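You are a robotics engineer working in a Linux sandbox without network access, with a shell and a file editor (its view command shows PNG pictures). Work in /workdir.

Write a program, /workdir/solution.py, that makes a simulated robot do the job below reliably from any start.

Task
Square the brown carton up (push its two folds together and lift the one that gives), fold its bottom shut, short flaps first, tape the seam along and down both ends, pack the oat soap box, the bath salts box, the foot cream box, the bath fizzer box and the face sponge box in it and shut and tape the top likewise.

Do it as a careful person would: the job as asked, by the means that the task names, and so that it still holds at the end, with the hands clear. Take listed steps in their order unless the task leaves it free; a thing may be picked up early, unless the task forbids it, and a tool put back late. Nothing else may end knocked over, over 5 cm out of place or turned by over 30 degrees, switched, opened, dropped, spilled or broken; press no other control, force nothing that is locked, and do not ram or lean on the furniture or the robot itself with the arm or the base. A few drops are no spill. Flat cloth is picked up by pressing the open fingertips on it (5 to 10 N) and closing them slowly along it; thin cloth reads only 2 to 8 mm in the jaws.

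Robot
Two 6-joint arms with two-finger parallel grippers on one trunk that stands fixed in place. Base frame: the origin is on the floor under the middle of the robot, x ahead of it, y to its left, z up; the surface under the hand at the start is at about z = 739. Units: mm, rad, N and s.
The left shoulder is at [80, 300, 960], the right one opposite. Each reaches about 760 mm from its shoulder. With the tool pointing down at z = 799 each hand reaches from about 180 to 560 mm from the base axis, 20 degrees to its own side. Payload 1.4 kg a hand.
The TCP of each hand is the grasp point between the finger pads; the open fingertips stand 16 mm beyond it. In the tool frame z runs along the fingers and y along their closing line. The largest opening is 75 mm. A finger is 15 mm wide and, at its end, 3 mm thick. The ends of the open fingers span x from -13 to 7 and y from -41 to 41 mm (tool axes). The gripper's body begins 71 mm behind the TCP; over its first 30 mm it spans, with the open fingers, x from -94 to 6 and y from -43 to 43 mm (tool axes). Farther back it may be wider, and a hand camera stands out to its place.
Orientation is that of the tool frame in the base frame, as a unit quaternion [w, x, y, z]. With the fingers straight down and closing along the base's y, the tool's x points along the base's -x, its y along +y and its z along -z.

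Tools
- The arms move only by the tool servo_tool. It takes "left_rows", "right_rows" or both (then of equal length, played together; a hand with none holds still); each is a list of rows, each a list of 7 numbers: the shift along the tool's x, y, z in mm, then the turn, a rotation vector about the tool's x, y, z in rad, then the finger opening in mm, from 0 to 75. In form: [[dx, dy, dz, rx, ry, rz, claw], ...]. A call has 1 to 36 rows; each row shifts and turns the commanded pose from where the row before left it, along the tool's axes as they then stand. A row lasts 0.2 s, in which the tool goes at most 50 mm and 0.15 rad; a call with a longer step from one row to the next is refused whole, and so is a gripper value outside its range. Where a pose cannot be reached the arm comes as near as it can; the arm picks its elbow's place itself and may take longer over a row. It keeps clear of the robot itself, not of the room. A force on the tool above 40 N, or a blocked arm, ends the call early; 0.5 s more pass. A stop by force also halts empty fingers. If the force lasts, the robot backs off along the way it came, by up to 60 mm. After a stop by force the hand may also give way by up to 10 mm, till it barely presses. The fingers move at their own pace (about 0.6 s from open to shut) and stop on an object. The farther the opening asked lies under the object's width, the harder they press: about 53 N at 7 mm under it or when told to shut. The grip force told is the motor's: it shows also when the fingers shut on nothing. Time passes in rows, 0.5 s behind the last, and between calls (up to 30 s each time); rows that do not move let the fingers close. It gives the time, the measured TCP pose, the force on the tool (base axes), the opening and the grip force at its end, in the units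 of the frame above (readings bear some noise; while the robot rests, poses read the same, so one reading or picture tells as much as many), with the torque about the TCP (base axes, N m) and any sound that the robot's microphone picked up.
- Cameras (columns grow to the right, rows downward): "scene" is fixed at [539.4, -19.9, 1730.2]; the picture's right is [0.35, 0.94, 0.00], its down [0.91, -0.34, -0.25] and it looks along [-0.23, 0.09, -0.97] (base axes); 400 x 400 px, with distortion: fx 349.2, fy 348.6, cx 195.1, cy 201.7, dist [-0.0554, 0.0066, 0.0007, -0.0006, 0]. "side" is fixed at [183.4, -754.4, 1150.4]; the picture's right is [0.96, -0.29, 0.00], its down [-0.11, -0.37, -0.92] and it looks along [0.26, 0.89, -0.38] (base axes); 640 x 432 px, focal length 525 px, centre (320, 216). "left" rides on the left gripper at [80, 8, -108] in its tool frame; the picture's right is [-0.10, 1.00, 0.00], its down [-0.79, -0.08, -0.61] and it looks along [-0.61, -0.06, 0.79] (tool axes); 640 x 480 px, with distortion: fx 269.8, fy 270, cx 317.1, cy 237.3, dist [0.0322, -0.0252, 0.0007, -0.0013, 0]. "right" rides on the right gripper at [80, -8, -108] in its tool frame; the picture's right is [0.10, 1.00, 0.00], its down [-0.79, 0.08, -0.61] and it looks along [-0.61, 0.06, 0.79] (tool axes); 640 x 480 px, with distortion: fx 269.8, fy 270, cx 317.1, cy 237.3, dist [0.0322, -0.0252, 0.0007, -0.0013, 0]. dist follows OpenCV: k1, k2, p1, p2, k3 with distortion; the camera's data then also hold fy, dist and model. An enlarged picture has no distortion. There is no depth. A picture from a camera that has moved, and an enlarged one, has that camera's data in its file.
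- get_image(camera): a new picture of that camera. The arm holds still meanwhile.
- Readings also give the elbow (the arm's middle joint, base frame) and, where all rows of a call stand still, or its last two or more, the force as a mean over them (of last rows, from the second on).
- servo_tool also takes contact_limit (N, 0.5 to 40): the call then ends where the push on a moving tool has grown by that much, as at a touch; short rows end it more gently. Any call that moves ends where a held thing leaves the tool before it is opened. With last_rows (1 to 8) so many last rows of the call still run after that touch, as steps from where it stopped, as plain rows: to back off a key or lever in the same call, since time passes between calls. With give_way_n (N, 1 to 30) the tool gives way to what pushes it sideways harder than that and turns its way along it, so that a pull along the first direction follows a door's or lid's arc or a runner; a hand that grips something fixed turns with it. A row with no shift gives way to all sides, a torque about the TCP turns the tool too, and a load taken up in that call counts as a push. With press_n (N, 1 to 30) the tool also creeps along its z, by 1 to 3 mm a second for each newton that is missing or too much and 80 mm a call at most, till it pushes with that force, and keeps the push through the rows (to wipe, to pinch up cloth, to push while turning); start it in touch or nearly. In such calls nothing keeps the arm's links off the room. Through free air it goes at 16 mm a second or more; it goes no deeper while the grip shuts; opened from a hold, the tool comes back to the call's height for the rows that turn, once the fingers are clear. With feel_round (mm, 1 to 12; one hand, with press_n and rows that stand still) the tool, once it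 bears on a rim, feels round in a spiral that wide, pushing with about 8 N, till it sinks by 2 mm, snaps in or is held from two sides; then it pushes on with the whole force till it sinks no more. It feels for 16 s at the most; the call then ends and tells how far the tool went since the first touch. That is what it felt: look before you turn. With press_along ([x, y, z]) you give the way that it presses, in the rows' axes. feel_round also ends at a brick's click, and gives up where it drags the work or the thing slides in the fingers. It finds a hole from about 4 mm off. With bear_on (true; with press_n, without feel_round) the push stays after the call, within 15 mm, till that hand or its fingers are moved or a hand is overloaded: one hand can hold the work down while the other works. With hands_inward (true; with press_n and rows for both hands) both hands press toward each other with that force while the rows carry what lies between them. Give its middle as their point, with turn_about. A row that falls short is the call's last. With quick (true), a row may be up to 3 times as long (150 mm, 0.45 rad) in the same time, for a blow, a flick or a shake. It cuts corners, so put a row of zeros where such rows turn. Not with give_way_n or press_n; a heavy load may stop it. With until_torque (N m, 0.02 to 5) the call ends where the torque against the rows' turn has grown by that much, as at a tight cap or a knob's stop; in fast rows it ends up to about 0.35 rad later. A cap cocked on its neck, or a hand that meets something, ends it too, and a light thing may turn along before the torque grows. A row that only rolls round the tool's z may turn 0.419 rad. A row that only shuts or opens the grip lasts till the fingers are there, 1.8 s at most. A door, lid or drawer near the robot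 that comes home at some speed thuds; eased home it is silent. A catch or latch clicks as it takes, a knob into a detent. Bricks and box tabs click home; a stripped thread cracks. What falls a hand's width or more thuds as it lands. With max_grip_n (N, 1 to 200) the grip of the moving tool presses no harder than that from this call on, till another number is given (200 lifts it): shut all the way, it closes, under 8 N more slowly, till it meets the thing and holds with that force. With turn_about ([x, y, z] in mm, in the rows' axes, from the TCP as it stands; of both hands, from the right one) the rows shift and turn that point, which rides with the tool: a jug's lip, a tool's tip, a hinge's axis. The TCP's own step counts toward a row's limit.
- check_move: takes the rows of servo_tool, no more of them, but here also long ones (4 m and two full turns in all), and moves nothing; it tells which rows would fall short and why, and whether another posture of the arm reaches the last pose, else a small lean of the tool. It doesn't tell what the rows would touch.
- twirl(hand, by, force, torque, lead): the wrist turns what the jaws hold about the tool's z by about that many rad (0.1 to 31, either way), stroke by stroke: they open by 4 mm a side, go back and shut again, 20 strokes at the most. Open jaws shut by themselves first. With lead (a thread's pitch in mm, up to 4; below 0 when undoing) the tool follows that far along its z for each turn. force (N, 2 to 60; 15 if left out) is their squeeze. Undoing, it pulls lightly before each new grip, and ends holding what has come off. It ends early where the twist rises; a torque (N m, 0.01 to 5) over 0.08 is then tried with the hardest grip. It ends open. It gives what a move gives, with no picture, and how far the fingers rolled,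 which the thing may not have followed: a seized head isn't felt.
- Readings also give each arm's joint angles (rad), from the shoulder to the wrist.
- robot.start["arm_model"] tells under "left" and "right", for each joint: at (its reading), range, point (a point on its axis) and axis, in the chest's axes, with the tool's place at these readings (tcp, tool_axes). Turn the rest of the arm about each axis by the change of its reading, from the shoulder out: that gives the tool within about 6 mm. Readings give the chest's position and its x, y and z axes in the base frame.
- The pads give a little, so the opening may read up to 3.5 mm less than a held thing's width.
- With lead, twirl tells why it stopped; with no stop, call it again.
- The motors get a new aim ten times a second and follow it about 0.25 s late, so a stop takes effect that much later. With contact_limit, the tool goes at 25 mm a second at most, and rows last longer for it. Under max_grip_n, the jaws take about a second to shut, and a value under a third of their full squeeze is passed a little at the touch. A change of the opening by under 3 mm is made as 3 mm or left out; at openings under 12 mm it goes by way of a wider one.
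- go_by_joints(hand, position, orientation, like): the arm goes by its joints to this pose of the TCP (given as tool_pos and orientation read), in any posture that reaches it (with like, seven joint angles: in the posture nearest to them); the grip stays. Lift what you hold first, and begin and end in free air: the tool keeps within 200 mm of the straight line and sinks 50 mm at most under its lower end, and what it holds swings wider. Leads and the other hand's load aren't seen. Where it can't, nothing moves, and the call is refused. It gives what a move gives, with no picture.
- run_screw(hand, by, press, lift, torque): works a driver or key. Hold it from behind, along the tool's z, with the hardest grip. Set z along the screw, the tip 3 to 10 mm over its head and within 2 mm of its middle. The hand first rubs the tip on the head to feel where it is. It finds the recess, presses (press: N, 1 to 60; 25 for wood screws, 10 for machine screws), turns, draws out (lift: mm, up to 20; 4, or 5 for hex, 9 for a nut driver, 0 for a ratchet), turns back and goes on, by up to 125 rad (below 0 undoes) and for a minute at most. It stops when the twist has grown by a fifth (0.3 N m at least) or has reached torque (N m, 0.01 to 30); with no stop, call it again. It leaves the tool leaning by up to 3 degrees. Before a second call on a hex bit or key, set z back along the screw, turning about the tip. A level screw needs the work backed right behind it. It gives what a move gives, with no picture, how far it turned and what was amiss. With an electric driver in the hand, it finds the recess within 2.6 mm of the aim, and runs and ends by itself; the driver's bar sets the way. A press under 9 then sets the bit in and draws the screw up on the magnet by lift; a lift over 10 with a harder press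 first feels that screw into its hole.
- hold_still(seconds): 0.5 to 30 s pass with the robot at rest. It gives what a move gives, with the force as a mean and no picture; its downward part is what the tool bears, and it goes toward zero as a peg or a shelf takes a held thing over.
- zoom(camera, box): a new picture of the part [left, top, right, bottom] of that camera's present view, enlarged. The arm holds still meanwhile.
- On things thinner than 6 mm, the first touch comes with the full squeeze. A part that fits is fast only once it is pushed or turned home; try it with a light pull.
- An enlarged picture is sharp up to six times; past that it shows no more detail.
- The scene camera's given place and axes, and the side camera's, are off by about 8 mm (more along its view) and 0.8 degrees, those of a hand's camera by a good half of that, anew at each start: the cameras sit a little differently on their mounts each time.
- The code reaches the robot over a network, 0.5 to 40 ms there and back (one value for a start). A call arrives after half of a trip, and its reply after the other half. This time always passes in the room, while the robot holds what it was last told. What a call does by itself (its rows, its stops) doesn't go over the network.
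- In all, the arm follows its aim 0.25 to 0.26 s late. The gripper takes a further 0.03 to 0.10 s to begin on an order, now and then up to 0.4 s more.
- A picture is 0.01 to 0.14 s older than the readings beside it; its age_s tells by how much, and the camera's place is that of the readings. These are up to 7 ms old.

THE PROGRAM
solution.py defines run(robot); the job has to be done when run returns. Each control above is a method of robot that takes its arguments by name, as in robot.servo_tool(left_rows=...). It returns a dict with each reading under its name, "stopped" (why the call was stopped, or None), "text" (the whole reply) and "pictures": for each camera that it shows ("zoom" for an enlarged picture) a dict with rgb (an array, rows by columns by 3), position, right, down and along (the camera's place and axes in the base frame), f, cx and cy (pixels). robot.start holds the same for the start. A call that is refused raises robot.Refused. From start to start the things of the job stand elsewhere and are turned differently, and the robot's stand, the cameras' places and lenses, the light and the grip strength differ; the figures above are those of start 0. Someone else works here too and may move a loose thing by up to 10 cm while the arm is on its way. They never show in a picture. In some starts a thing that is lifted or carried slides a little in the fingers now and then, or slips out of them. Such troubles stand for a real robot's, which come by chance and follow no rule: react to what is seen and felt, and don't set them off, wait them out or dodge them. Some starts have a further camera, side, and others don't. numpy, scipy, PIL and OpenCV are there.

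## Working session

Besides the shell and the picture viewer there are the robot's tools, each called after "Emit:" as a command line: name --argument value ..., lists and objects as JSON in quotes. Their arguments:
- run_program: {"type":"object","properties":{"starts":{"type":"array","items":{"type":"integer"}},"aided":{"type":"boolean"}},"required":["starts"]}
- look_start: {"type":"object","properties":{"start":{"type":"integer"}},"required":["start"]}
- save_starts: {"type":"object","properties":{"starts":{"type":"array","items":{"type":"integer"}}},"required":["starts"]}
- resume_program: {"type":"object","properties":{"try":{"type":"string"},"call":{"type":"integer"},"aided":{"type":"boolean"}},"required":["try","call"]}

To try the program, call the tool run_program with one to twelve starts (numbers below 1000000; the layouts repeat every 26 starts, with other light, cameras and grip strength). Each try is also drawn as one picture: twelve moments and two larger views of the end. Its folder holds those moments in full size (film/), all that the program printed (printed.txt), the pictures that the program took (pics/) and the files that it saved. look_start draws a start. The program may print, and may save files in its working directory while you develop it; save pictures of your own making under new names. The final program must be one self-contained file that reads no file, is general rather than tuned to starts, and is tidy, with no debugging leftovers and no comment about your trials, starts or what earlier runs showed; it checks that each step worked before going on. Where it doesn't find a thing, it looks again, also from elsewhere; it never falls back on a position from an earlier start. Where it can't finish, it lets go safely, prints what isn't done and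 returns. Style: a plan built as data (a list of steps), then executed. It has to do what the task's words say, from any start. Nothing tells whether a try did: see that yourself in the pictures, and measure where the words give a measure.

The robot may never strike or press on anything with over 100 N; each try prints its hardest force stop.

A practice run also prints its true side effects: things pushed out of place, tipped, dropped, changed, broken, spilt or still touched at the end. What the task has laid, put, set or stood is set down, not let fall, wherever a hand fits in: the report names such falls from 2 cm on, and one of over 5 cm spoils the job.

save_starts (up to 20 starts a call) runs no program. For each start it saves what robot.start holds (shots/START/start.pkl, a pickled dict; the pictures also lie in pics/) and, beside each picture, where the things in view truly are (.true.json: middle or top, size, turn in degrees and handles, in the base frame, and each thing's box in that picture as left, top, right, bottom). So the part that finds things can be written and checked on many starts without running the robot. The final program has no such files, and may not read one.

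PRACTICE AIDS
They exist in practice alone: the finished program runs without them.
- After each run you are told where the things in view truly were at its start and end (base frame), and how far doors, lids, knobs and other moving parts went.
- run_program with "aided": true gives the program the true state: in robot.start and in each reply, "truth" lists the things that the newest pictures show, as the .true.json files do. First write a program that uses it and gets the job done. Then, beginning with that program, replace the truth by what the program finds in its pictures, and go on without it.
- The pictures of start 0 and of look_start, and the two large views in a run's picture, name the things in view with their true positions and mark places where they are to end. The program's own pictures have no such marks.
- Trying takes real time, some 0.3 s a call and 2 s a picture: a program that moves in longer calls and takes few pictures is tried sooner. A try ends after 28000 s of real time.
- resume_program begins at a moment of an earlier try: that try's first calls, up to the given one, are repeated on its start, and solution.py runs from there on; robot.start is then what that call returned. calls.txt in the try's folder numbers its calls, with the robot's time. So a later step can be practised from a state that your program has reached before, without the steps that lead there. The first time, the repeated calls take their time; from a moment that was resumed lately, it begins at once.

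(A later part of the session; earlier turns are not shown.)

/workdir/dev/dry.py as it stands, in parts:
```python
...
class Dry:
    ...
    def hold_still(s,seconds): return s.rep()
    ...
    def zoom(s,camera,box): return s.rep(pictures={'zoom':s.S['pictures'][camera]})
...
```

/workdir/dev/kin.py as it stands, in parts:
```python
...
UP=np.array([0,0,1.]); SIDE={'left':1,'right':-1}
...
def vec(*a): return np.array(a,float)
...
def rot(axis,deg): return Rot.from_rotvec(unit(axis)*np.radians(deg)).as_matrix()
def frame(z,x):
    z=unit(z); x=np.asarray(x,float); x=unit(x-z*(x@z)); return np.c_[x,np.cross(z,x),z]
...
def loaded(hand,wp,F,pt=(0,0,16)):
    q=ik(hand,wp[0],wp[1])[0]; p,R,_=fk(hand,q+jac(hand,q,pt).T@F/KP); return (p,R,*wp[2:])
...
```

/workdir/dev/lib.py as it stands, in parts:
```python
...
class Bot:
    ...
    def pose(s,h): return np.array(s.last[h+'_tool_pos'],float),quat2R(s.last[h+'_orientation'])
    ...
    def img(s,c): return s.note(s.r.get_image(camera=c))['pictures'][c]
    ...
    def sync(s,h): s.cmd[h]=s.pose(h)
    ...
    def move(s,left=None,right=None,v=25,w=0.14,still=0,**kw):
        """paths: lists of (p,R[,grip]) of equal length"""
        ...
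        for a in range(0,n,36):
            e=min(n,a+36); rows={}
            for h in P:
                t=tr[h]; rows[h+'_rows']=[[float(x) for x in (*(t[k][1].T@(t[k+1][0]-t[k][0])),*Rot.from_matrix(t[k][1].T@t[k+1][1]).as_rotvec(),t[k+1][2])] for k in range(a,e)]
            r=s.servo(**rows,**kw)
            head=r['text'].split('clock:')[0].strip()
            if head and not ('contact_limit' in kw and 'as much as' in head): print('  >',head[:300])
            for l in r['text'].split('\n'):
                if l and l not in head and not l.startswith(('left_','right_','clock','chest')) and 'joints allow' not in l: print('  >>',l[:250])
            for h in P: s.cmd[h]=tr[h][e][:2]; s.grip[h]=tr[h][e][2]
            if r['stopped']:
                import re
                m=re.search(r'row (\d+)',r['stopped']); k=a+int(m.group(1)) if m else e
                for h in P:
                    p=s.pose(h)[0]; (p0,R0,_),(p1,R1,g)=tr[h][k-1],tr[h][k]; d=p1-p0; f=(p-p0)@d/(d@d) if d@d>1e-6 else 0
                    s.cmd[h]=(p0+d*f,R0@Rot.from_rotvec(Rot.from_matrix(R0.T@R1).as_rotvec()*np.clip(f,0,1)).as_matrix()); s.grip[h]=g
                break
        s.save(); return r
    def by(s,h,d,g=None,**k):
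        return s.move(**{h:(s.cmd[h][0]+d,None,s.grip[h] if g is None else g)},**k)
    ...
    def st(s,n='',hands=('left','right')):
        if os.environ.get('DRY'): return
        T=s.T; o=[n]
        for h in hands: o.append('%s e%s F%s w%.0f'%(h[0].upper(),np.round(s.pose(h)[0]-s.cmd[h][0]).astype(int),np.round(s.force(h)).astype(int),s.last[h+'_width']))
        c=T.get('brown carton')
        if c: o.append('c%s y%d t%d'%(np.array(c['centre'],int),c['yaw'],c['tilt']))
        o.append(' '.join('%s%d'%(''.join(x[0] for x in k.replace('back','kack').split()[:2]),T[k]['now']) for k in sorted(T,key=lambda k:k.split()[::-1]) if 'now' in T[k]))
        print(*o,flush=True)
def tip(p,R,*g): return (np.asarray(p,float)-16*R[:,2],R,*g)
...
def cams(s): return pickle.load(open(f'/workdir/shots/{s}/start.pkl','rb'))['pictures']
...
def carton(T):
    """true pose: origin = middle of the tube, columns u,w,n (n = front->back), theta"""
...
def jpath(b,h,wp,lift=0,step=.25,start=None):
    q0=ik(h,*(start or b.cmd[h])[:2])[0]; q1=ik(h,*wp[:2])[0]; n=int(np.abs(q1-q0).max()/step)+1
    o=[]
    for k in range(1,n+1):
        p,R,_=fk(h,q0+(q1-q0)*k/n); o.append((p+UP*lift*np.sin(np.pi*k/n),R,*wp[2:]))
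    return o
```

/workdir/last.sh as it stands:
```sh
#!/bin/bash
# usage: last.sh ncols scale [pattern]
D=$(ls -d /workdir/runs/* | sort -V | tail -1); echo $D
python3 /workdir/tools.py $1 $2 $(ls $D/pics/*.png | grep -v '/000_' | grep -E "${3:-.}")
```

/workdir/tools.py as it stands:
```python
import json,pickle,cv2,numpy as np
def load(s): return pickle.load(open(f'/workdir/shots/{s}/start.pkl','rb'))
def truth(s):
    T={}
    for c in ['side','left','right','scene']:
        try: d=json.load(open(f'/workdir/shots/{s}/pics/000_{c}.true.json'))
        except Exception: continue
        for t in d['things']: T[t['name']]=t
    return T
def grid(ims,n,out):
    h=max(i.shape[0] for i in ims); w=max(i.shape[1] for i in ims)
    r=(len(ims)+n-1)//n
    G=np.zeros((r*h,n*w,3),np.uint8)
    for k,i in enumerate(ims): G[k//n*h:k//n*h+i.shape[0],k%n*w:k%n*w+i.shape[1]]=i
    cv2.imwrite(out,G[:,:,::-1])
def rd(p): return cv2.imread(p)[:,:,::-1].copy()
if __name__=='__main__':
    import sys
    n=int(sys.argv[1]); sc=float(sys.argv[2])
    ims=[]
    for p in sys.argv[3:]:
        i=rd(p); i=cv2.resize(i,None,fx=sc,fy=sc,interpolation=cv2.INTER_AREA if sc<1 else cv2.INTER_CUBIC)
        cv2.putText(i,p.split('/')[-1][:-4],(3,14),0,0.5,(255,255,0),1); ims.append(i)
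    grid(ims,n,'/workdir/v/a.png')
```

View /workdir/v/a.png

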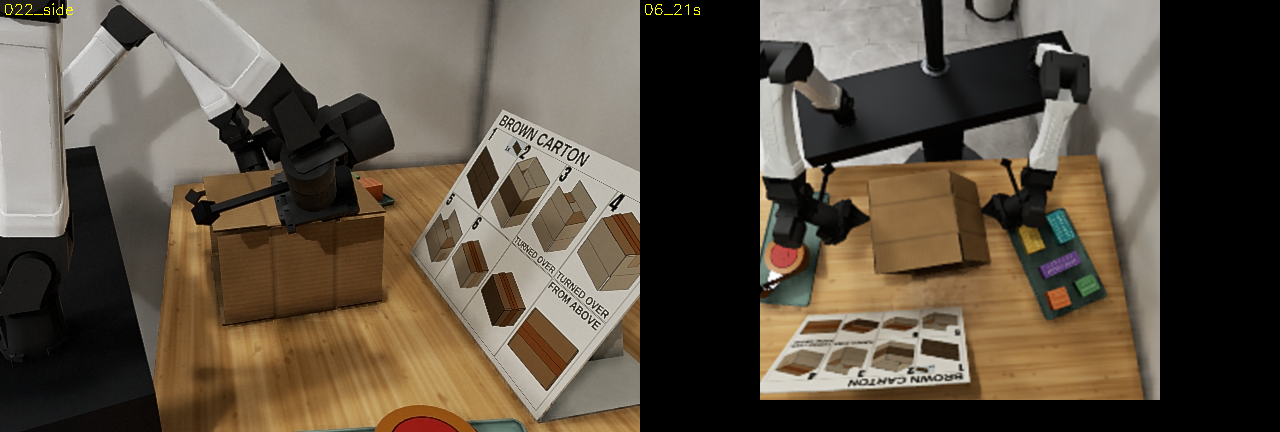

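```bash
cd /workdir && cat > solution.py <<'EOF'
import sys; sys.path.insert(0,'/workdir/dev')
from lib import *
def run(robot):
    b=Bot(robot); C=cams(4)
    b.zoom('side',[410,105,640,260]); b.zoom('side',[400,200,640,420])
    def snap(n,side=0):
        if side: b.zoom('side',[130,90,430,350])
        b.img('scene'); b.st(n)
    M=rot(UP,-99); u,w=M[:,0],M[:,1]; o=vec(425,-104,736); P=lambda *a:o+M@a
    p,R=b.pose('right')
    b.move(right=loaded('right',(p,R,0),-UP*8-u*3),v=5,still=2); snap('press')
    p,R=b.pose('left')
    b.move(left=[(p-u*20+UP*10,R,0),(p-u*30+UP*60,R,0)],v=10); snap('one hand',1)
    R=frame(0.45*u-UP-0.1*w,-u)
    arc=lambda a,r=60:tip(P(-110+r*np.sin(np.radians(a))-6*np.cos(np.radians(a)),-47-r*np.cos(np.radians(a))-6*np.sin(np.radians(a)),75),R,0)
    R=frame(u-0.45*UP+0.1*w,-w)
    b.move(left=[arc(-25)])
    b.move(left=[arc(a) for a in (0,15,30,45)],v=10); snap('45',1)
    b.move(left=[arc(a) for a in (30,0,-15)],v=15); snap('free')
    R=frame(u-0.4*UP+0.45*w,-w)
    b.move(left=[arc(a) for a in (-15,0,15,30,45,60,75,90)],v=10); snap('90',1)
    b.move(left=[arc(a) for a in (105,120)],v=10); snap('120',1)
    b.move(left=[arc(a) for a in (90,60,30,0,-15)],v=15); snap('free',1)
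    b.by('right',UP*40+u*30,v=10); snap('all free',1)
EOF
python3 dev/dry.py 4 13 19
```

```text
dry ok
```

```bash
cd /workdir && sed -i 's/R=frame(u-0.45\*UP+0.1\*w,-w)/R=frame(u-0.5*UP+0.5*w,-w-UP)/; s/R=frame(u-0.4\*UP+0.45\*w,-w)/R=frame(u-0.6*UP+0.8*w,-UP)/' solution.py && python3 dev/dry.py 4 13 19
```

```text
dry ok
```

```bash
cd /workdir && sed -i 's/R=frame(u-0.5\*UP+0.5\*w,-w-UP)/R=frame(u-0.6*UP+0.3*w,-w+0.3*u)/; s/R=frame(u-0.6\*UP+0.8\*w,-UP)/R=frame(u-0.65*UP+0.95*w,u-w)/; s/np.radians(a)),75),R,0)/np.radians(a)),55),R,0)/' solution.py && python3 dev/dry.py 4 13 19
```

```text
  near [21] {'left deck': -1}
  near [23] {'left deck': 1}
  near [24] {'left deck': 7}
dry ok
```

Emit:
resume_program --try "013_start4" --call 19 --aided true

```text
start 4: the program ran to its end; ended at 44 s after 25 calls; force stops 0; side effects: parcel back bottom is still touched; parcel right bottom is still touched; picture: runs/024_start4/film.png
truly, at the start (base frame, mm): brown carton middle [420.0, -104.0, 738.0], turned -93.0 degrees; oat soap box middle [530.0, 124.0, 759.0], turned 3.0 degrees; brown carton inside top [375.0, -101.0, 815.0], turned -93.0 degrees; bath salts box middle [524.0, 213.0, 762.0], turned 8.0 degrees; foot cream box middle [625.0, 177.0, 759.0], turned -83.0 degrees; bath fizzer box middle [709.0, 139.0, 763.0], turned -89.0 degrees; face sponge box middle [699.0, 228.0, 758.0], turned -80.0 degrees; brown carton left bottom flap middle [337.0, -64.0, 745.0], turned to 0.0 degrees (shut 90.0, open 0.0); brown carton front bottom flap middle [331.0, -99.0, 738.0], turned to 0.0 degrees (shut 90.0, open 0.0); brown carton left wall middle [422.0, -69.0, 745.0], turned to 2.0 degrees (shut 90.0, open 0.0); brown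 carton back bottom flap middle [322.0, -248.0, 747.0], turned to 0.0 degrees (shut 90.0, open 0.0); brown carton back wall middle [411.0, -254.0, 747.0], turned to 178.0 degrees (shut 90.0, open 0.0); brown carton right bottom flap middle [324.0, -283.0, 741.0], turned to -0.0 degrees (shut 90.0, open 0.0); brown carton left top flap middle [507.0, -74.0, 745.0], turned to 0.0 degrees (shut 90.0, open 0.0); brown carton front top flap middle [508.0, -109.0, 738.0], turned to 0.0 degrees (shut 90.0, open 0.0); brown carton right wall middle [409.0, -289.0, 741.0], turned to 2.0 degrees (shut 90.0, open 0.0)
truly, at the end (base frame, mm): brown carton middle [442.0, -119.0, 750.0], turned -99.0 degrees; oat soap box middle [530.0, 124.0, 759.0], turned 3.0 degrees; bath salts box middle [524.0, 213.0, 762.0], turned 8.0 degrees; foot cream box middle [625.0, 177.0, 759.0], turned -83.0 degrees; bath fizzer box middle [709.0, 139.0, 763.0], turned -89.0 degrees; face sponge box middle [699.0, 228.0, 758.0], turned -80.0 degrees; brown carton left bottom flap middle [373.0, -9.0, 815.0], turned to 1.9 degrees (shut 90.0, open 0.0); brown carton right bottom flap middle [339.0, -230.0, 836.0], turned to -4.2 degrees (shut 90.0, open 0.0); brown carton right wall middle [423.0, -241.0, 836.0], turned to 75.0 degrees (shut 90.0, open 0.0); brown carton back bottom flap middle [351.0, -128.0, 902.0], turned to -0.8 degrees (shut 90.0, open 0.0); brown carton back wall middle [439.0, -142.0, 901.0], turned to 105.0 degrees (shut 90.0, open 0.0); brown carton left wall middle [457.0, -21.0, 815.0], turned to 75.0 degrees (shut 90.0, open 0.0); brown carton front bottom flap middle [354.0, -105.0, 750.0], turned to 0.2 degrees (shut 90.0, open 0.0); brown carton right top flap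 middle [507.0, -254.0, 835.0], turned to -0.0 degrees (shut 90.0, open 0.0); brown carton back top flap middle [526.0, -156.0, 901.0], turned to 0.0 degrees (shut 90.0, open 0.0); brown carton left top flap middle [541.0, -34.0, 814.0], turned to 0.0 degrees (shut 90.0, open 0.0)
truly, parts that move: brown carton left bottom flap turns from 90 (shut) to 0 (open) degrees: 0 at the start, 0 to 6.3 on the way, 1.9 at the end; brown carton front bottom flap turns from 90 (shut) to 0 (open) degrees: 0 at the start, 0 to 0.2 on the way, 0.2 at the end; brown carton left wall turns from 90 (shut) to 0 (open) degrees: 2 at the start, 2 to 112 on the way, 75 at the end; brown carton back bottom flap turns from 90 (shut) to 0 (open) degrees: 0 at the start, -0.8 to 0 on the way, -0.8 at the end; brown carton back wall turns from 90 (shut) to 0 (open) degrees: 178 at the start, 68 to 178 on the way, 105 at the end; brown carton right bottom flap turns from 90 (shut) to 0 (open) degrees: -0 at the start, -4.2 to -0 on the way, -4.2 at the end; brown carton left top flap turns from 90 (shut) to 0 (open) degrees: 0 at the start, 0 to 0 on the way, 0 at the end; brown carton front top flap turns from 90 (shut) to 0 (open) degrees: 0 at the start, 0 to 0 on the way, 0 at the end
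press L e[ 2 13 -6] F[0 3 0] w0 R e[10  6 20] F[-1 -1  6] w0 c[ 425 -104  740] y-99 t1 kb0 fb0 lb0 rb0 kt0 lt0 rt0 kw86 lw93 rw93
one hand L e[-1  0 -3] F[ 0  1 -1] w0 R e[10  6 20] F[ 0 -2  6] w0 c[ 425 -104  738] y-99 t0 kb0 fb0 lb0 rb0 kt0 lt0 rt0 kw87 lw92 rw92
45 L e[-3  6 -7] F[0 2 0] w0 R e[ 9  3 16] F[ 0 -1  4] w0 c[ 432 -123  738] y-91 t0 kb0 fb0 lb6 rb0 kt0 lt0 rt0 kw78 lw101 rw101
free L e[-2  0 -2] F[-1  0  1] w0 R e[ 8  4 16] F[-1  0  4] w0 c[ 432 -123  738] y-90 t0 kb0 fb0 lb1 rb0 kt0 lt0 rt0 kw78 lw101 rw101
90 L e[-3  5 -9] F[-2  2  0] w0 R e[ 9 -2  9] F[ 0 -1  2] w0 c[ 442 -169  741] y-95 t1 kb0 fb0 lb4 rb0 kt0 lt0 rt0 kw68 lw111 rw111
120 L e[-4  4 -8] F[0 1 1] w0 R e[ 9 -2  9] F[0 0 1] w0 c[ 448 -178  741] y-101 t1 kb0 fb0 lb3 rb-2 kt0 lt0 rt0 kw68 lw112 rw112
free L e[-1 -2 -1] F[ 0  0 -1] w0 R e[ 7 -2  7] F[-2 -1  2] w0 c[ 441 -157  738] y-94 t0 kb0 fb0 lb1 rb-1 kt0 lt0 rt0 kw71 lw108 rw108
all free L e[-1 -2 -1] F[-1  1  0] w0 R e[-2  0 -4] F[ 0  0 -1] w0 c[ 442 -119  750] y-99 t6 kb0 fb0 lb1 rb-4 kt0 lt0 rt0 kw105 lw75 rw75
```

```bash
cd /workdir && ./last.sh 3 0.9 zoom
```

```text
/workdir/runs/024_start4
```

View /workdir/v/a.png

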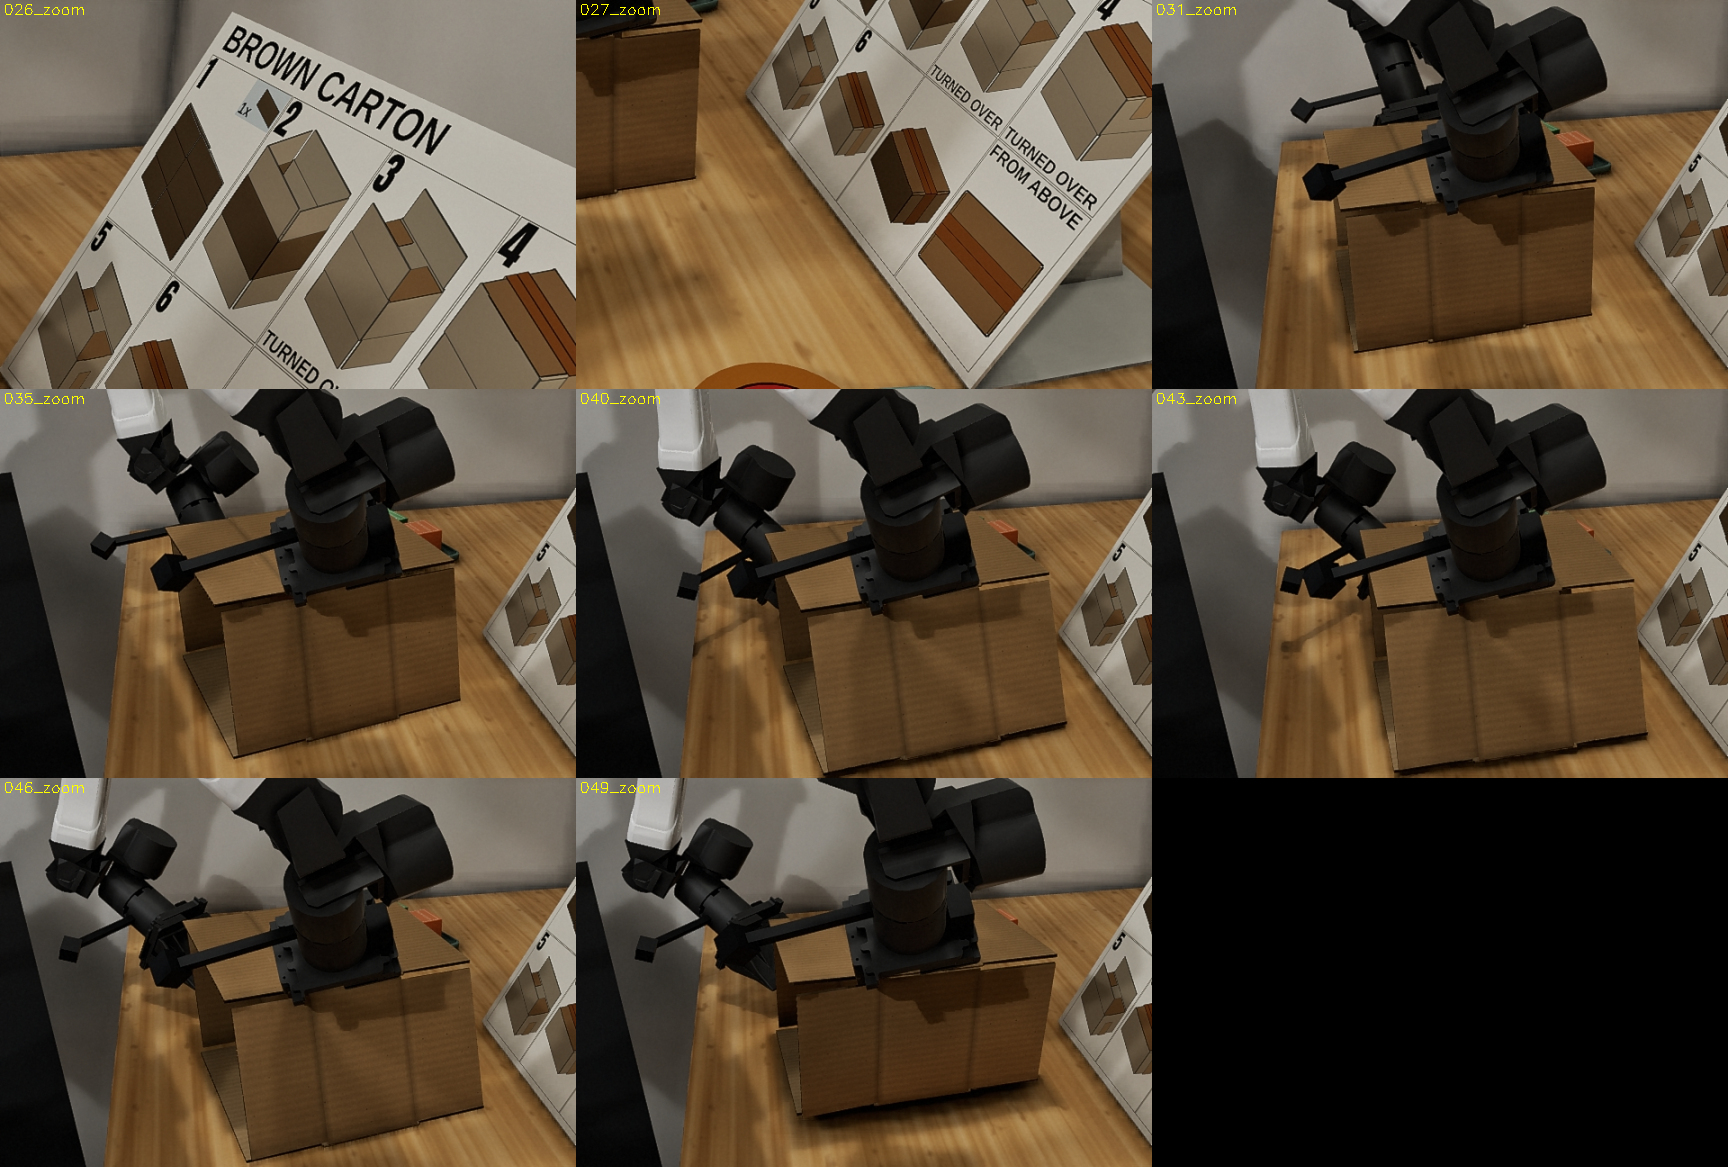

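```bash
cd /workdir && for r in 014 015 016 017 018; do echo == $r; cut -c1-150 runs/${r}_start4/printed.txt | sed 's/ [kflr][bt]0//g' | head -14; done
```

```text
== 014
[ 424.4 -110.   736. ] [[-13.4  99.1  -0.1]
 [-99.1 -13.4  -0.3]
 [ -0.3   0.1 100. ]] 32.099999999999994
  !unreachable left 14 [258.9 -52.4 785.7] [1.18, 0.6, 2.61, -0.87, 2.07, 2.25] -0.19
  !unreachable left 0 [302.5 -58.3 760.7] [1.05, 0.75, 2.49, -0.95, 1.98, 2.15] -0.09
hold L e[-14  23  91] F[0 1 2] w0 R e[-1  1  1] F[-1  2  1] w0 c[ 424 -110  738] y-98 t0 kw147 lw32 rw32
60 L e[-14  23  91] F[1 0 2] w0 R e[-1 -2 -2] F[ 1 -1 -1] w0 c[430 -82 751] y-98 t7 kw140 lw39 rw39
  free c[430 -80 738] y-98 t0 kw147 lw32 rw32
92 L e[-14  23  91] F[1 1 3] w0 R e[ 0 -2  0] F[0 0 1] w0 c[430 -80 738] y-98 t0 kw147 lw32 rw32
  free c[430 -80 738] y-98 t0 kw147 lw32 rw32
110 L e[-14  23  91] F[1 0 3] w0 R e[1 0 1] F[1 0 0] w0 c[430 -80 738] y-98 t0 kw147 lw32 rw32
  free c[430 -80 738] y-98 t0 kw147 lw32 rw32
125 L e[-14  23  91] F[ 1 -1  3] w0 R e[-1  0  3] F[0 0 0] w0 c[430 -80 738] y-98 t0 kw147 lw32 rw32
  free c[430 -80 738] y-98 t0 kw147 lw32 rw32
== 015
[ 424.4 -110.   736. ] [[-13.4  99.1  -0.1]
 [-99.1 -13.4  -0.3]
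 [ -0.3   0.1 100. ]] 32.099999999999994
hold L e[-30   8  60] F[0 0 1] w0 R e[-1  1  1] F[0 2 0] w0 c[ 424 -110  738] y-98 t0 kw147 lw32 rw32
60 L e[-30   8  60] F[0 1 0] w0 R e[-2 -1 -2] F[0 0 0] w0 c[430 -82 751] y-98 t7 kw140 lw39 rw39
  free c[430 -80 738] y-98 t0 kw147 lw32 rw32
92 L e[-30   8  60] F[1 0 1] w0 R e[-2 -1  0] F[ 0 -1  0] w0 c[430 -80 738] y-98 t0 kw147 lw32 rw32
  free c[430 -80 738] y-98 t0 kw147 lw32 rw32
110 L e[-30   8  60] F[0 0 0] w0 R e[0 0 2] F[-1  0  0] w0 c[430 -80 738] y-98 t0 kw147 lw32 rw32
  free c[430 -80 738] y-98 t0 kw147 lw32 rw32
125 L e[-30   8  60] F[0 1 0] w0 R e[-2  0  3] F[0 0 1] w0 c[430 -80 738] y-98 t0 kw147 lw32 rw32
  free c[430 -80 738] y-98 t0 kw147 lw32 rw32
125 L e[-30   8  60] F[0 0 1] w0 R e[ 0 -1  3] F[0 0 1] w0 c[430 -80 738] y-98 t0 kw147 lw32 rw32
  free c[430 -80 738] y-98 t0 kw147 lw32 rw32
== 016
30s L e[ 3 12 -6] F[1 3 0] w0 R e[ 5 -2  4] F[ 0 -2  2] w0 c[ 425 -105  740] y-99 t1 kw87 lw92 rw92
release [80, 67, 55, 44, 38, 38]
92 L e[-2  1  0] F[-1  2  1] w0 R e[ 0 -2 -1] F[-1 -1  0] w0 c[ 434 -109  751] y-101 t6 kw91 lw88 rw88
release [71, 64, 57, 46, 44]
110 L e[7 1 5] F[-1  2  3] w0 R e[ 3 -6  2] F[-1 -3  1] w0 c[450 -87 809] y-100 t37 kw121 lw58 rw58
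release [57, 56, 56, 56, 47, 44, 44]
130 L e[18  2 13] F[-1  1  6] w0 R e[ 0 -3  0] F[-2 -2  0] w0 c[458 -79 824] y-104 t43 kw131 lw48 rw48
release [49, 49, 49, 50, 50, 50, 44, 44]
== 017
75.7 33.1 | 75.0 33.1 | 74.6 33.1 | 72.7 33.1 | 78.0 33.1 | 75.1 33.1 | 72.7 33.1 | 73.5 33.1 | hold 1 77.3 33.1
hold 4 71.0 33.1
rest L e[-2 -8  7] F[-1 -1  2] w0 R e[1 0 0] F[0 1 0] w0 c[ 429 -109  738] y-103 t0 kw146 lw33 rw33
296.9704520702362
== 018
hold 0 41.1 125 33.1 0
  !unreachable right 12 [ 550.7 -297.9  795.4] [-0.21, 1.5, 0.24, 1.48, 0.79, -0.48] -0.03
hold 0 43.4 125 36.8 0
  !unreachable right 0 [ 550.7 -297.9  795.4] [-0.21, 1.5, 0.24, 1.48, 0.79, -0.48] -0.03
hold 0 39.4 125 33.0 0
hold 0 38.7 125 33.1 0
hold 1 39.5 125 33.1 0
hold 0 39.5 125 33.1 0
rest L e[-2 -5  6] F[-1  0  2] w0 R e[ 0  1 -1] F[0 2 1] w0 c[ 416 -102  738] y-111 t0 lt1 kw146 lw33 rw33
```

```bash
cd /workdir && cat > solution.py <<'EOF'
import sys; sys.path.insert(0,'/workdir/dev')
from lib import *
def run(robot):
    b=Bot(robot); C=cams(4)
    def snap(n,side=0):
        if side: b.zoom('side',[130,90,430,350])
        b.img('scene'); b.st(n,['right'])
    M=rot(UP,-99); u,w=M[:,0],M[:,1]; o=vec(425,-104,736); P=lambda *a:o+M@a
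    p0,R=b.pose('right')
    b.move(right=loaded('right',(p0,R,0),-UP*8-u*3),v=5,still=2)
    p,Q=b.pose('left')
    b.move(left=[(p+u*55,Q,0)],v=10); snap('pushed')
    b.move(left=[(p-u*20+UP*20,Q,0),(p-u*130+UP*140-w*50,Q,0)],v=20); snap('one hand')
    c,_,th,o=carton(b.T) if not os.environ.get('DRY') else (0,0,105,0)
    p0=b.pose('right')[0]; e=lambda a:150*(u*np.cos(np.radians(a))+UP*np.sin(np.radians(a)))
    for a,f in ((120,8),(135,6),(150,5)):
        b.move(right=loaded('right',(p0+e(a)-e(th),R,0),-UP*f-u*2),v=10,still=1); snap(a,a==150)
    for a in (135,120,105,90):
        b.move(right=(p0+e(a)-e(th)+UP*5,R,0),v=10,still=1); snap(a)
    b.by('right',UP*40+u*30,v=10); snap('all free',1)
    robot.hold_still(seconds=5); snap('5s')
EOF
python3 dev/dry.py 4 13 19
```

```text
dry ok
```

Emit:
resume_program --try "013_start4" --call 19 --aided true

```text
start 4: the program ran to its end; ended at 51 s after 25 calls; force stops 1, the hardest at 40 N; side effects: none; picture: runs/025_start4/film.png
truly, at the start (base frame, mm): brown carton middle [420.0, -104.0, 738.0], turned -93.0 degrees; oat soap box middle [530.0, 124.0, 759.0], turned 3.0 degrees; brown carton inside top [375.0, -101.0, 815.0], turned -93.0 degrees; bath salts box middle [524.0, 213.0, 762.0], turned 8.0 degrees; foot cream box middle [625.0, 177.0, 759.0], turned -83.0 degrees; bath fizzer box middle [709.0, 139.0, 763.0], turned -89.0 degrees; face sponge box middle [699.0, 228.0, 758.0], turned -80.0 degrees; brown carton left bottom flap middle [337.0, -64.0, 745.0], turned to 0.0 degrees (shut 90.0, open 0.0); brown carton front bottom flap middle [331.0, -99.0, 738.0], turned to 0.0 degrees (shut 90.0, open 0.0); brown carton left wall middle [422.0, -69.0, 745.0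], turned to 2.0 degrees (shut 90.0, open 0.0); brown carton back bottom flap middle [322.0, -248.0, 747.0], turned to 0.0 degrees (shut 90.0, open 0.0); brown carton back wall middle [411.0, -254.0, 747.0], turned to 178.0 degrees (shut 90.0, open 0.0); brown carton right bottom flap middle [324.0, -283.0, 741.0], turned to -0.0 degrees (shut 90.0, open 0.0); brown carton left top flap middle [507.0, -74.0, 745.0], turned to 0.0 degrees (shut 90.0, open 0.0); brown carton front top flap middle [508.0, -109.0, 738.0], turned to 0.0 degrees (shut 90.0, open 0.0); brown carton right wall middle [409.0, -289.0, 741.0], turned to 2.0 degrees (shut 90.0, open 0.0)
truly, at the end (base frame, mm): brown carton middle [407.0, -9.0, 745.0], turned -103.0 degrees; oat soap box middle [531.0, 124.0, 759.0], turned 2.0 degrees; brown carton inside top [362.0, -4.0, 822.0], turned -103.0 degrees; bath salts box middle [524.0, 213.0, 762.0], turned 8.0 degrees; foot cream box middle [625.0, 177.0, 759.0], turned -83.0 degrees; bath fizzer box middle [709.0, 139.0, 763.0], turned -89.0 degrees; face sponge box middle [699.0, 228.0, 758.0], turned -80.0 degrees; brown carton left bottom flap middle [335.0, 58.0, 800.0], turned to 0.0 degrees (shut 90.0, open 0.0); brown carton left wall middle [418.0, 40.0, 800.0], turned to 39.6 degrees (shut 90.0, open 0.0); brown carton back wall middle [380.0, -128.0, 837.0], turned to 140.4 degrees (shut 90.0, open 0.0); brown carton left top flap middle [501.0, 21.0, 800.0], turned to 0.0 degrees (shut 90.0, open 0.0); brown carton back top flap middle [466.0, -148.0, 837.0], turned to 0.0 degrees (shut 90.0, open 0.0); brown carton front bottom flap middle [320.0, 10.0, 746.0], turned to 1.3 degrees (shut 90.0, open 0.0); brown carton back bottom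 flap middle [293.0, -108.0, 837.0], turned to 0.0 degrees (shut 90.0, open 0.0); brown carton right wall middle [369.0, -177.0, 783.0], turned to 39.6 degrees (shut 90.0, open 0.0); brown carton front top flap middle [493.0, -29.0, 746.0], turned to 0.3 degrees (shut 90.0, open 0.0)
truly, parts that move: brown carton left bottom flap turns from 90 (shut) to 0 (open) degrees: 0 at the start, 0 to 0 on the way, 0 at the end; brown carton front bottom flap turns from 90 (shut) to 0 (open) degrees: 0 at the start, 0 to 1.3 on the way, 1.3 at the end; brown carton left wall turns from 90 (shut) to 0 (open) degrees: 2 at the start, 2 to 97.6 on the way, 39.6 at the end; brown carton back bottom flap turns from 90 (shut) to 0 (open) degrees: 0 at the start, 0 to 0 on the way, 0 at the end; brown carton back wall turns from 90 (shut) to 0 (open) degrees: 178 at the start, 82.4 to 178 on the way, 140.4 at the end; brown carton right bottom flap turns from 90 (shut) to 0 (open) degrees: -0 at the start, -0 to -0 on the way, -0 at the end; brown carton left top flap turns from 90 (shut) to 0 (open) degrees: 0 at the start, 0 to 0 on the way, 0 at the end; brown carton front top flap turns from 90 (shut) to 0 (open) degrees: 0 at the start, 0 to 0.3 on the way, 0.3 at the end
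  >> stops so far: 1, the hardest at 40 N
  >> stopped in row 5 (left hand): the force on the tool passed its limit at 40 N (the readings are from after the stop); the commanded pose is now the measured one
pushed R e[13  6 23] F[ 0 -1  0] w0 c[ 425 -116  740] y-100 t1 kb0 fb0 lb0 rb0 kt0 lt0 rt0 kw82 lw97 rw97
  >> stops so far: 1, the hardest at 40 N
one hand R e[13  5 22] F[0 1 0] w0 c[407  -9 745] y-103 t4 kb0 lb0 rb0 kt0 lt0 rt0 kw140 lw39 rw39
  >> stops so far: 1, the hardest at 40 N
120 R e[10  3 31] F[0 0 1] w0 c[407  -9 745] y-103 t4 kb0 fb1 lb0 kt0 ft0 lt0 kw140 lw39 rw39
  >> stops so far: 1, the hardest at 40 N
135 R e[ 9  3 33] F[-1 -1  0] w0 c[407  -9 745] y-103 t4 kb0 fb1 lb0 kt0 ft0 lt0 kw140 lw39 rw39
  >> stops so far: 1, the hardest at 40 N
150 R e[11  4 35] F[-1 -1  1] w0 c[407  -9 745] y-103 t4 kb0 fb1 lb0 kt0 ft0 lt0 kw140 lw39 rw39
  >> stops so far: 1, the hardest at 40 N
135 R e[ 7  4 31] F[0 1 0] w0 c[407  -9 745] y-103 t4 kb0 fb1 lb0 kt0 ft0 lt0 kw140 lw39 rw39
  >> stops so far: 1, the hardest at 40 N
120 R e[ 7  3 32] F[1 0 0] w0 c[407  -9 745] y-103 t4 kb0 fb1 lb0 kt0 ft0 lt0 kw140 lw39 rw39
  >> stops so far: 1, the hardest at 40 N
105 R e[ 6  2 29] F[2 1 0] w0 c[407  -9 745] y-103 t4 kb0 fb1 lb0 kt0 lt0 rt0 kw140 lw39 rw39
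  >> stops so far: 1, the hardest at 40 N
90 R e[ 8  1 28] F[1 1 0] w0 c[407  -9 745] y-103 t4 kb0 fb1 lb0 kt0 lt0 rt0 kw140 lw39 rw39
  >> stops so far: 1, the hardest at 40 N
all free R e[ 5 -1 23] F[ 0  0 -1] w0 c[407  -9 745] y-103 t4 kb0 fb1 lb0 kt0 ft0 lt0 kw140 lw39 rw39
5s R e[ 5 -1 23] F[ 0  0 -1] w0 c[407  -9 745] y-103 t4 kb0 fb1 lb0 kt0 ft0 lt0 kw140 lw39 rw39
```

```bash
cd /workdir && ./last.sh 3 0.7 zoom
```

```text
/workdir/runs/025_start4
```

View /workdir/v/a.png

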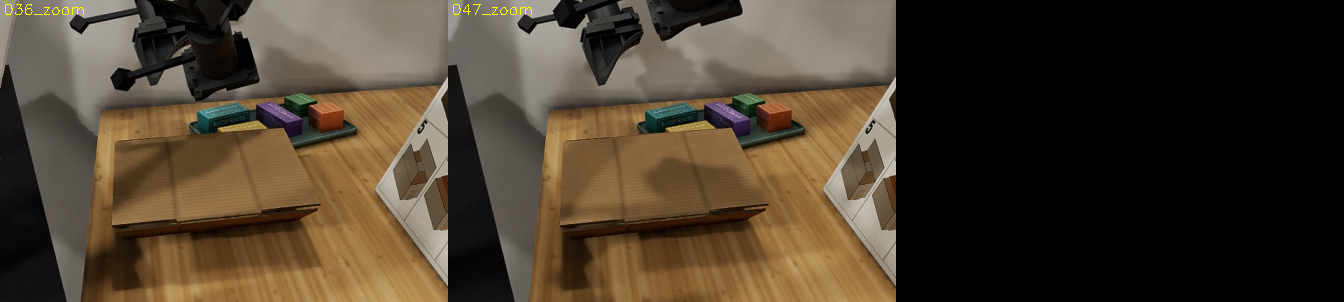

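```bash
cd /workdir
python3 - <<'EOF'
s=open('dev/lib.py').read()
s=s.replace("and 'joints allow' not in l","and 'joints allow' not in l and 'stops so far' not in l")
s=s.replace("""s.grip[h]=g
                break""","""s.grip[h]=g
                if 'now the measured' in r['text']:
                    for h in SIDE: s.sync(h)
                break""")
open('dev/lib.py','w').write(s)
EOF
sed -i '/snap(.pushed.)/d; s/((120,8),(135,6),(150,5))/((105,10),(120,9),(135,7),(150,5))/; s/-UP\*f-u\*2/-UP*f-u*2.5/' solution.py && python3 dev/dry.py 4 13 19
```

```text
dry ok
```

Emit:
resume_program --try "013_start4" --call 19 --aided true

```text
start 4: the program ran to its end; ended at 48 s after 25 calls; force stops 0; side effects: none; picture: runs/026_start4/film.png
truly, at the start (base frame, mm): brown carton middle [420.0, -104.0, 738.0], turned -93.0 degrees; oat soap box middle [530.0, 124.0, 759.0], turned 3.0 degrees; brown carton inside top [375.0, -101.0, 815.0], turned -93.0 degrees; bath salts box middle [524.0, 213.0, 762.0], turned 8.0 degrees; foot cream box middle [625.0, 177.0, 759.0], turned -83.0 degrees; bath fizzer box middle [709.0, 139.0, 763.0], turned -89.0 degrees; face sponge box middle [699.0, 228.0, 758.0], turned -80.0 degrees; brown carton left bottom flap middle [337.0, -64.0, 745.0], turned to 0.0 degrees (shut 90.0, open 0.0); brown carton front bottom flap middle [331.0, -99.0, 738.0], turned to 0.0 degrees (shut 90.0, open 0.0); brown carton left wall middle [422.0, -69.0, 745.0], turned to 2.0 degrees (shut 90.0, open 0.0); brown carton back bottom flap middle [322.0, -248.0, 747.0], turned to 0.0 degrees (shut 90.0, open 0.0); brown carton back wall middle [411.0, -254.0, 747.0], turned to 178.0 degrees (shut 90.0, open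 0.0); brown carton right bottom flap middle [324.0, -283.0, 741.0], turned to -0.0 degrees (shut 90.0, open 0.0); brown carton left top flap middle [507.0, -74.0, 745.0], turned to 0.0 degrees (shut 90.0, open 0.0); brown carton front top flap middle [508.0, -109.0, 738.0], turned to 0.0 degrees (shut 90.0, open 0.0); brown carton right wall middle [409.0, -289.0, 741.0], turned to 2.0 degrees (shut 90.0, open 0.0)
truly, at the end (base frame, mm): brown carton middle [436.0, -88.0, 738.0], turned -100.0 degrees; oat soap box middle [530.0, 124.0, 759.0], turned 3.0 degrees; bath salts box middle [524.0, 213.0, 762.0], turned 8.0 degrees; foot cream box middle [625.0, 177.0, 759.0], turned -83.0 degrees; bath fizzer box middle [709.0, 139.0, 763.0], turned -89.0 degrees; face sponge box middle [699.0, 228.0, 758.0], turned -80.0 degrees; brown carton right wall middle [416.0, -204.0, 815.0], turned to 85.2 degrees (shut 90.0, open 0.0); brown carton left bottom flap middle [371.0, 31.0, 815.0], turned to 0.0 degrees (shut 90.0, open 0.0); brown carton right bottom flap middle [333.0, -189.0, 815.0], turned to -0.0 degrees (shut 90.0, open 0.0); brown carton back wall middle [434.0, -100.0, 891.0], turned to 94.8 degrees (shut 90.0, open 0.0); brown carton back bottom flap middle [347.0, -85.0, 891.0], turned to 0.0 degrees (shut 90.0, open 0.0); brown carton left wall middle [454.0, 17.0, 815.0], turned to 85.2 degrees (shut 90.0, open 0.0); brown carton right top flap middle [500.0, -218.0, 815.0], turned to -0.0 degrees (shut 90.0, open 0.0); brown carton back top flap middle [522.0, -115.0, 891.0], turned to 0.0 degrees (shut 90.0, open 0.0); brown carton left top flap middle [538.0, 2.0, 815.0], turned to 0.0 degrees (shut 90.0, open 0.0); brown carton front bottom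 flap middle [349.0, -73.0, 738.0], turned to 0.0 degrees (shut 90.0, open 0.0)
truly, parts that move: brown carton left bottom flap turns from 90 (shut) to 0 (open) degrees: 0 at the start, 0 to 0 on the way, 0 at the end; brown carton front bottom flap turns from 90 (shut) to 0 (open) degrees: 0 at the start, 0 to 0 on the way, 0 at the end; brown carton left wall turns from 90 (shut) to 0 (open) degrees: 2 at the start, 2 to 135 on the way, 85.2 at the end; brown carton back bottom flap turns from 90 (shut) to 0 (open) degrees: 0 at the start, 0 to 0 on the way, 0 at the end; brown carton back wall turns from 90 (shut) to 0 (open) degrees: 178 at the start, 45 to 178 on the way, 94.8 at the end; brown carton right bottom flap turns from 90 (shut) to 0 (open) degrees: -0 at the start, -0 to -0 on the way, -0 at the end; brown carton left top flap turns from 90 (shut) to 0 (open) degrees: 0 at the start, 0 to 0 on the way, 0 at the end; brown carton front top flap turns from 90 (shut) to 0 (open) degrees: 0 at the start, 0 to 0 on the way, 0 at the end
one hand R e[11  6 20] F[ 0 -2  6] w0 c[ 424 -103  738] y-99 t0 kb0 fb0 lb0 rb0 kt0 lt0 rt0 kw87 lw92 rw92
105 R e[18 12 29] F[1 0 7] w0 c[ 424 -103  738] y-99 t0 kb0 fb0 lb0 rb0 kt0 ft0 rt0 kw73 lw106 rw106
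120 R e[15 14 27] F[0 0 5] w0 c[ 424 -103  738] y-99 t0 kb0 fb0 lb0 rb0 kt0 ft0 rt0 kw57 lw122 rw122
135 R e[ 8  9 25] F[-2 -2  8] w0 c[ 425 -103  738] y-98 t0 kb0 fb0 lb0 rb0 kt0 rt0 kw45 lw135 rw135
150 R e[20 15 46] F[-4 -5 13] w0 c[445 -72 738] y-100 t0 kb0 fb0 lb0 rb0 ft0 rt0 kw45 lw135 rw135
135 R e[1 7 7] F[ 1  1 -1] w0 c[436 -88 738] y-100 t0 kb0 fb0 lb0 rb0 kt0 rt0 kw50 lw129 rw129
120 R e[0 4 5] F[0 1 2] w0 c[436 -88 738] y-100 t0 kb0 fb0 lb0 rb0 kt0 rt0 kw65 lw114 rw114
105 R e[-1  2  1] F[0 1 1] w0 c[436 -88 738] y-100 t0 kb0 fb0 lb0 rb0 kt0 rt0 kw81 lw98 rw98
90 R e[-1  1  0] F[0 0 0] w0 c[436 -88 738] y-100 t0 kb0 fb0 lb0 rb0 kt0 rt0 kw94 lw85 rw85
all free R e[ 0  0 -1] F[0 0 0] w0 c[436 -88 738] y-100 t0 kb0 fb0 lb0 rb0 kt0 lt0 rt0 kw94 lw85 rw85
5s R e[ 0  0 -1] F[0 0 0] w0 c[436 -88 738] y-100 t0 kb0 fb0 lb0 rb0 kt0 lt0 rt0 kw94 lw85 rw85
```

```bash
cd /workdir && ./last.sh 3 0.7 zoom
```

```text
/workdir/runs/026_start4
```

View /workdir/v/a.png

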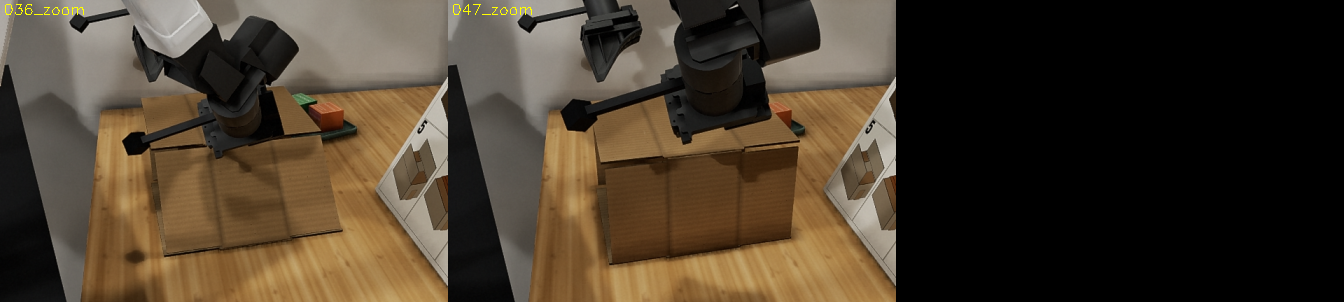

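```bash
cd /workdir
tail -2 runs/026_start4/calls.txt; cat > solution.py <<'EOF'
import sys; sys.path.insert(0,'/workdir/dev')
from lib import *
def turn(b,c0,R0,c1,R1,d,beta=45,F=6,g=60):
    be=np.radians(beta); d=R0.T@d; H={}
    for h in SIDE:
        n=vec(SIDE[h],0,0)*(-np.sign(R0[1,0])); H[h]=(n,frame(n*np.sin(be)+d*np.cos(be),n))
    def wp(h,c,R,off=0,F=0):
        n,Q=H[h]; return loaded(h,tip(c-R@n*(112+4+off),R@Q,g),R@n*F+UP*(.5 if F else 0))
    b.move(**{h:jpath(b,h,wp(h,c0+UP*60,R0,45),lift=30) for h in SIDE},v=40)
    b.move(**{h:[wp(h,c0,R0,25),wp(h,c0,R0,0,F)] for h in SIDE},v=15,still=1); b.zoom('side',[130,60,430,350]); b.img('scene'); b.st('pinch')
    rv=Rot.from_matrix(R1@R0.T).as_rotvec(); P=[]
    for t in np.linspace(0,1,7):
        R=Rot.from_rotvec(rv*t).as_matrix()@R0; c=c0+(c1-c0)*t; c[2]=736+np.abs(R[2])@[112,126,77]+15; P.append((c,R))
    b.move(**{h:[wp(h,c,R,0,F) for c,R in P] for h in SIDE},v=20); b.zoom('side',[130,60,430,350]); b.img('scene'); b.st('turned')
    b.move(**{h:[wp(h,c1,R1,0,F),wp(h,c1,R1,30)] for h in SIDE},v=10); b.zoom('side',[130,60,430,350]); b.img('scene'); b.st('down')
def run(robot):
    b=Bot(robot); b.img('scene'); c,R,th,o=carton(b.T); u,w,n=R.T
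    b.by('right',u*50+UP*10)
    turn(b,c,R,vec(420,-80,736+126),rot(UP,10)@rot(u,-90)@R,rot(u,-25)@w)
    print(carton(b.T)[:3])
EOF
python3 dev/dry.py 4 26 44
```

```text
43 48.2 s hold_still
44 48.2 s get_image
no saved state
(array([435.1, -93.6, 814.8]), array([[-0.2,  1. , -0. ],
       [-1. , -0.2,  0. ],
       [ 0. ,  0. ,  1. ]]), 85.2)
dry ok
```

Emit:
resume_program --try "026_start4" --call 42 --aided true

```text
start 4: the program ran to its end; ended at 54 s after 12 calls; force stops 0; side effects: parcel back is still touched; picture: runs/027_start4/film.png
truly, at the start (base frame, mm): brown carton middle [420.0, -104.0, 738.0], turned -93.0 degrees; oat soap box middle [530.0, 124.0, 759.0], turned 3.0 degrees; brown carton inside top [375.0, -101.0, 815.0], turned -93.0 degrees; bath salts box middle [524.0, 213.0, 762.0], turned 8.0 degrees; foot cream box middle [625.0, 177.0, 759.0], turned -83.0 degrees; bath fizzer box middle [709.0, 139.0, 763.0], turned -89.0 degrees; face sponge box middle [699.0, 228.0, 758.0], turned -80.0 degrees; brown carton left bottom flap middle [337.0, -64.0, 745.0], turned to 0.0 degrees (shut 90.0, open 0.0); brown carton front bottom flap middle [331.0, -99.0, 738.0], turned to 0.0 degrees (shut 90.0, open 0.0); brown carton left wall middle [422.0, -69.0, 745.0], turned to 2.0 degrees (shut 90.0, open 0.0); brown carton back bottom flap middle [322.0, -248.0, 747.0], turned to 0.0 degrees (shut 90.0, open 0.0); brown carton back wall middle [411.0, -254.0, 747.0], turned to 178.0 degrees (shut 90.0, open 0.0); brown carton right bottom flap middle [324.0, -283.0, 741.0], turned to -0.0 degrees (shut 90.0, open 0.0); brown carton left top flap middle [507.0, -74.0, 745.0], turned to 0.0 degrees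 (shut 90.0, open 0.0); brown carton front top flap middle [508.0, -109.0, 738.0], turned to 0.0 degrees (shut 90.0, open 0.0); brown carton right wall middle [409.0, -289.0, 741.0], turned to 2.0 degrees (shut 90.0, open 0.0)
truly, at the end (base frame, mm): brown carton middle [434.0, -50.0, 738.0], turned -94.0 degrees; oat soap box middle [530.0, 124.0, 759.0], turned 3.0 degrees; brown carton inside top [389.0, -47.0, 815.0], turned -94.0 degrees; bath salts box middle [524.0, 213.0, 762.0], turned 8.0 degrees; foot cream box middle [625.0, 177.0, 759.0], turned -83.0 degrees; bath fizzer box middle [709.0, 139.0, 763.0], turned -89.0 degrees; face sponge box middle [699.0, 228.0, 758.0], turned -80.0 degrees; brown carton back wall middle [426.0, -158.0, 845.0], turned to 136.4 degrees (shut 90.0, open 0.0); brown carton right wall middle [422.0, -215.0, 791.0], turned to 43.6 degrees (shut 90.0, open 0.0); brown carton left wall middle [438.0, 7.0, 793.0], turned to 43.6 degrees (shut 90.0, open 0.0); brown carton back top flap middle [515.0, -165.0, 845.0], turned to 0.1 degrees (shut 90.0, open 0.0); brown carton right top flap middle [507.0, -221.0, 790.0], turned to -0.0 degrees (shut 90.0, open 0.0); brown carton left bottom flap middle [353.0, 13.0, 793.0], turned to 0.0 degrees (shut 90.0, open 0.0); brown carton back bottom flap middle [337.0, -152.0, 845.0], turned to 0.0 degrees (shut 90.0, open 0.0); brown carton right bottom flap middle [337.0, -209.0, 790.0], turned to -0.0 degrees (shut 90.0, open 0.0); brown carton left top flap middle [522.0, 1.0, 793.0], turned to 0.0 degrees (shut 90.0, open 0.0)
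truly, parts that move: brown carton left bottom flap turns from 90 (shut) to 0 (open) degrees: 0 at the start, 0 to 0 on the way, 0 at the end; brown carton front bottom flap turns from 90 (shut) to 0 (open) degrees: 0 at the start, 0 to 0.2 on the way, 0.2 at the end; brown carton left wall turns from 90 (shut) to 0 (open) degrees: 2 at the start, 2 to 135 on the way, 43.6 at the end; brown carton back bottom flap turns from 90 (shut) to 0 (open) degrees: 0 at the start, 0 to 0 on the way, 0 at the end; brown carton back wall turns from 90 (shut) to 0 (open) degrees: 178 at the start, 45 to 178 on the way, 136.4 at the end; brown carton right bottom flap turns from 90 (shut) to 0 (open) degrees: -0 at the start, -0 to -0 on the way, -0 at the end; brown carton left top flap turns from 90 (shut) to 0 (open) degrees: 0 at the start, 0 to 0 on the way, 0 at the end; brown carton front top flap turns from 90 (shut) to 0 (open) degrees: 0 at the start, 0 to 0 on the way, 0 at the end
pinch L e[12 15 -2] F[ 0  6 -1] w60 R e[  8 -13  -1] F[-1 -6  1] w60 c[438 -91 738] y-99 t0 kb0 fb0 lb0 rb0 kt0 lt0 rt0 kw91 lw88 rw88
turned L e[-1  0  0] F[-3  0  0] w60 R e[ 2 -1 21] F[-4 -1  7] w60 c[439 -80 738] y-96 t0 kb0 fb0 lb0 rb0 kt0 lt0 rt0 kw103 lw76 rw76
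down L e[-2 -2  0] F[1 0 0] w60 R e[-2  2  5] F[1 0 0] w60 c[434 -50 738] y-94 t0 kb0 lb0 rb0 kt0 lt0 rt0 kw136 lw43 rw43
(array([ 430. , -104. ,  791.6]), array([[-0.1,  1. ,  0. ],
       [-1. , -0.1, -0. ],
       [-0. , -0. ,  1. ]]), 43.599999999999994)
```

```bash
cd /workdir && ./last.sh 3 0.7 zoom
```

```text
/workdir/runs/027_start4
```

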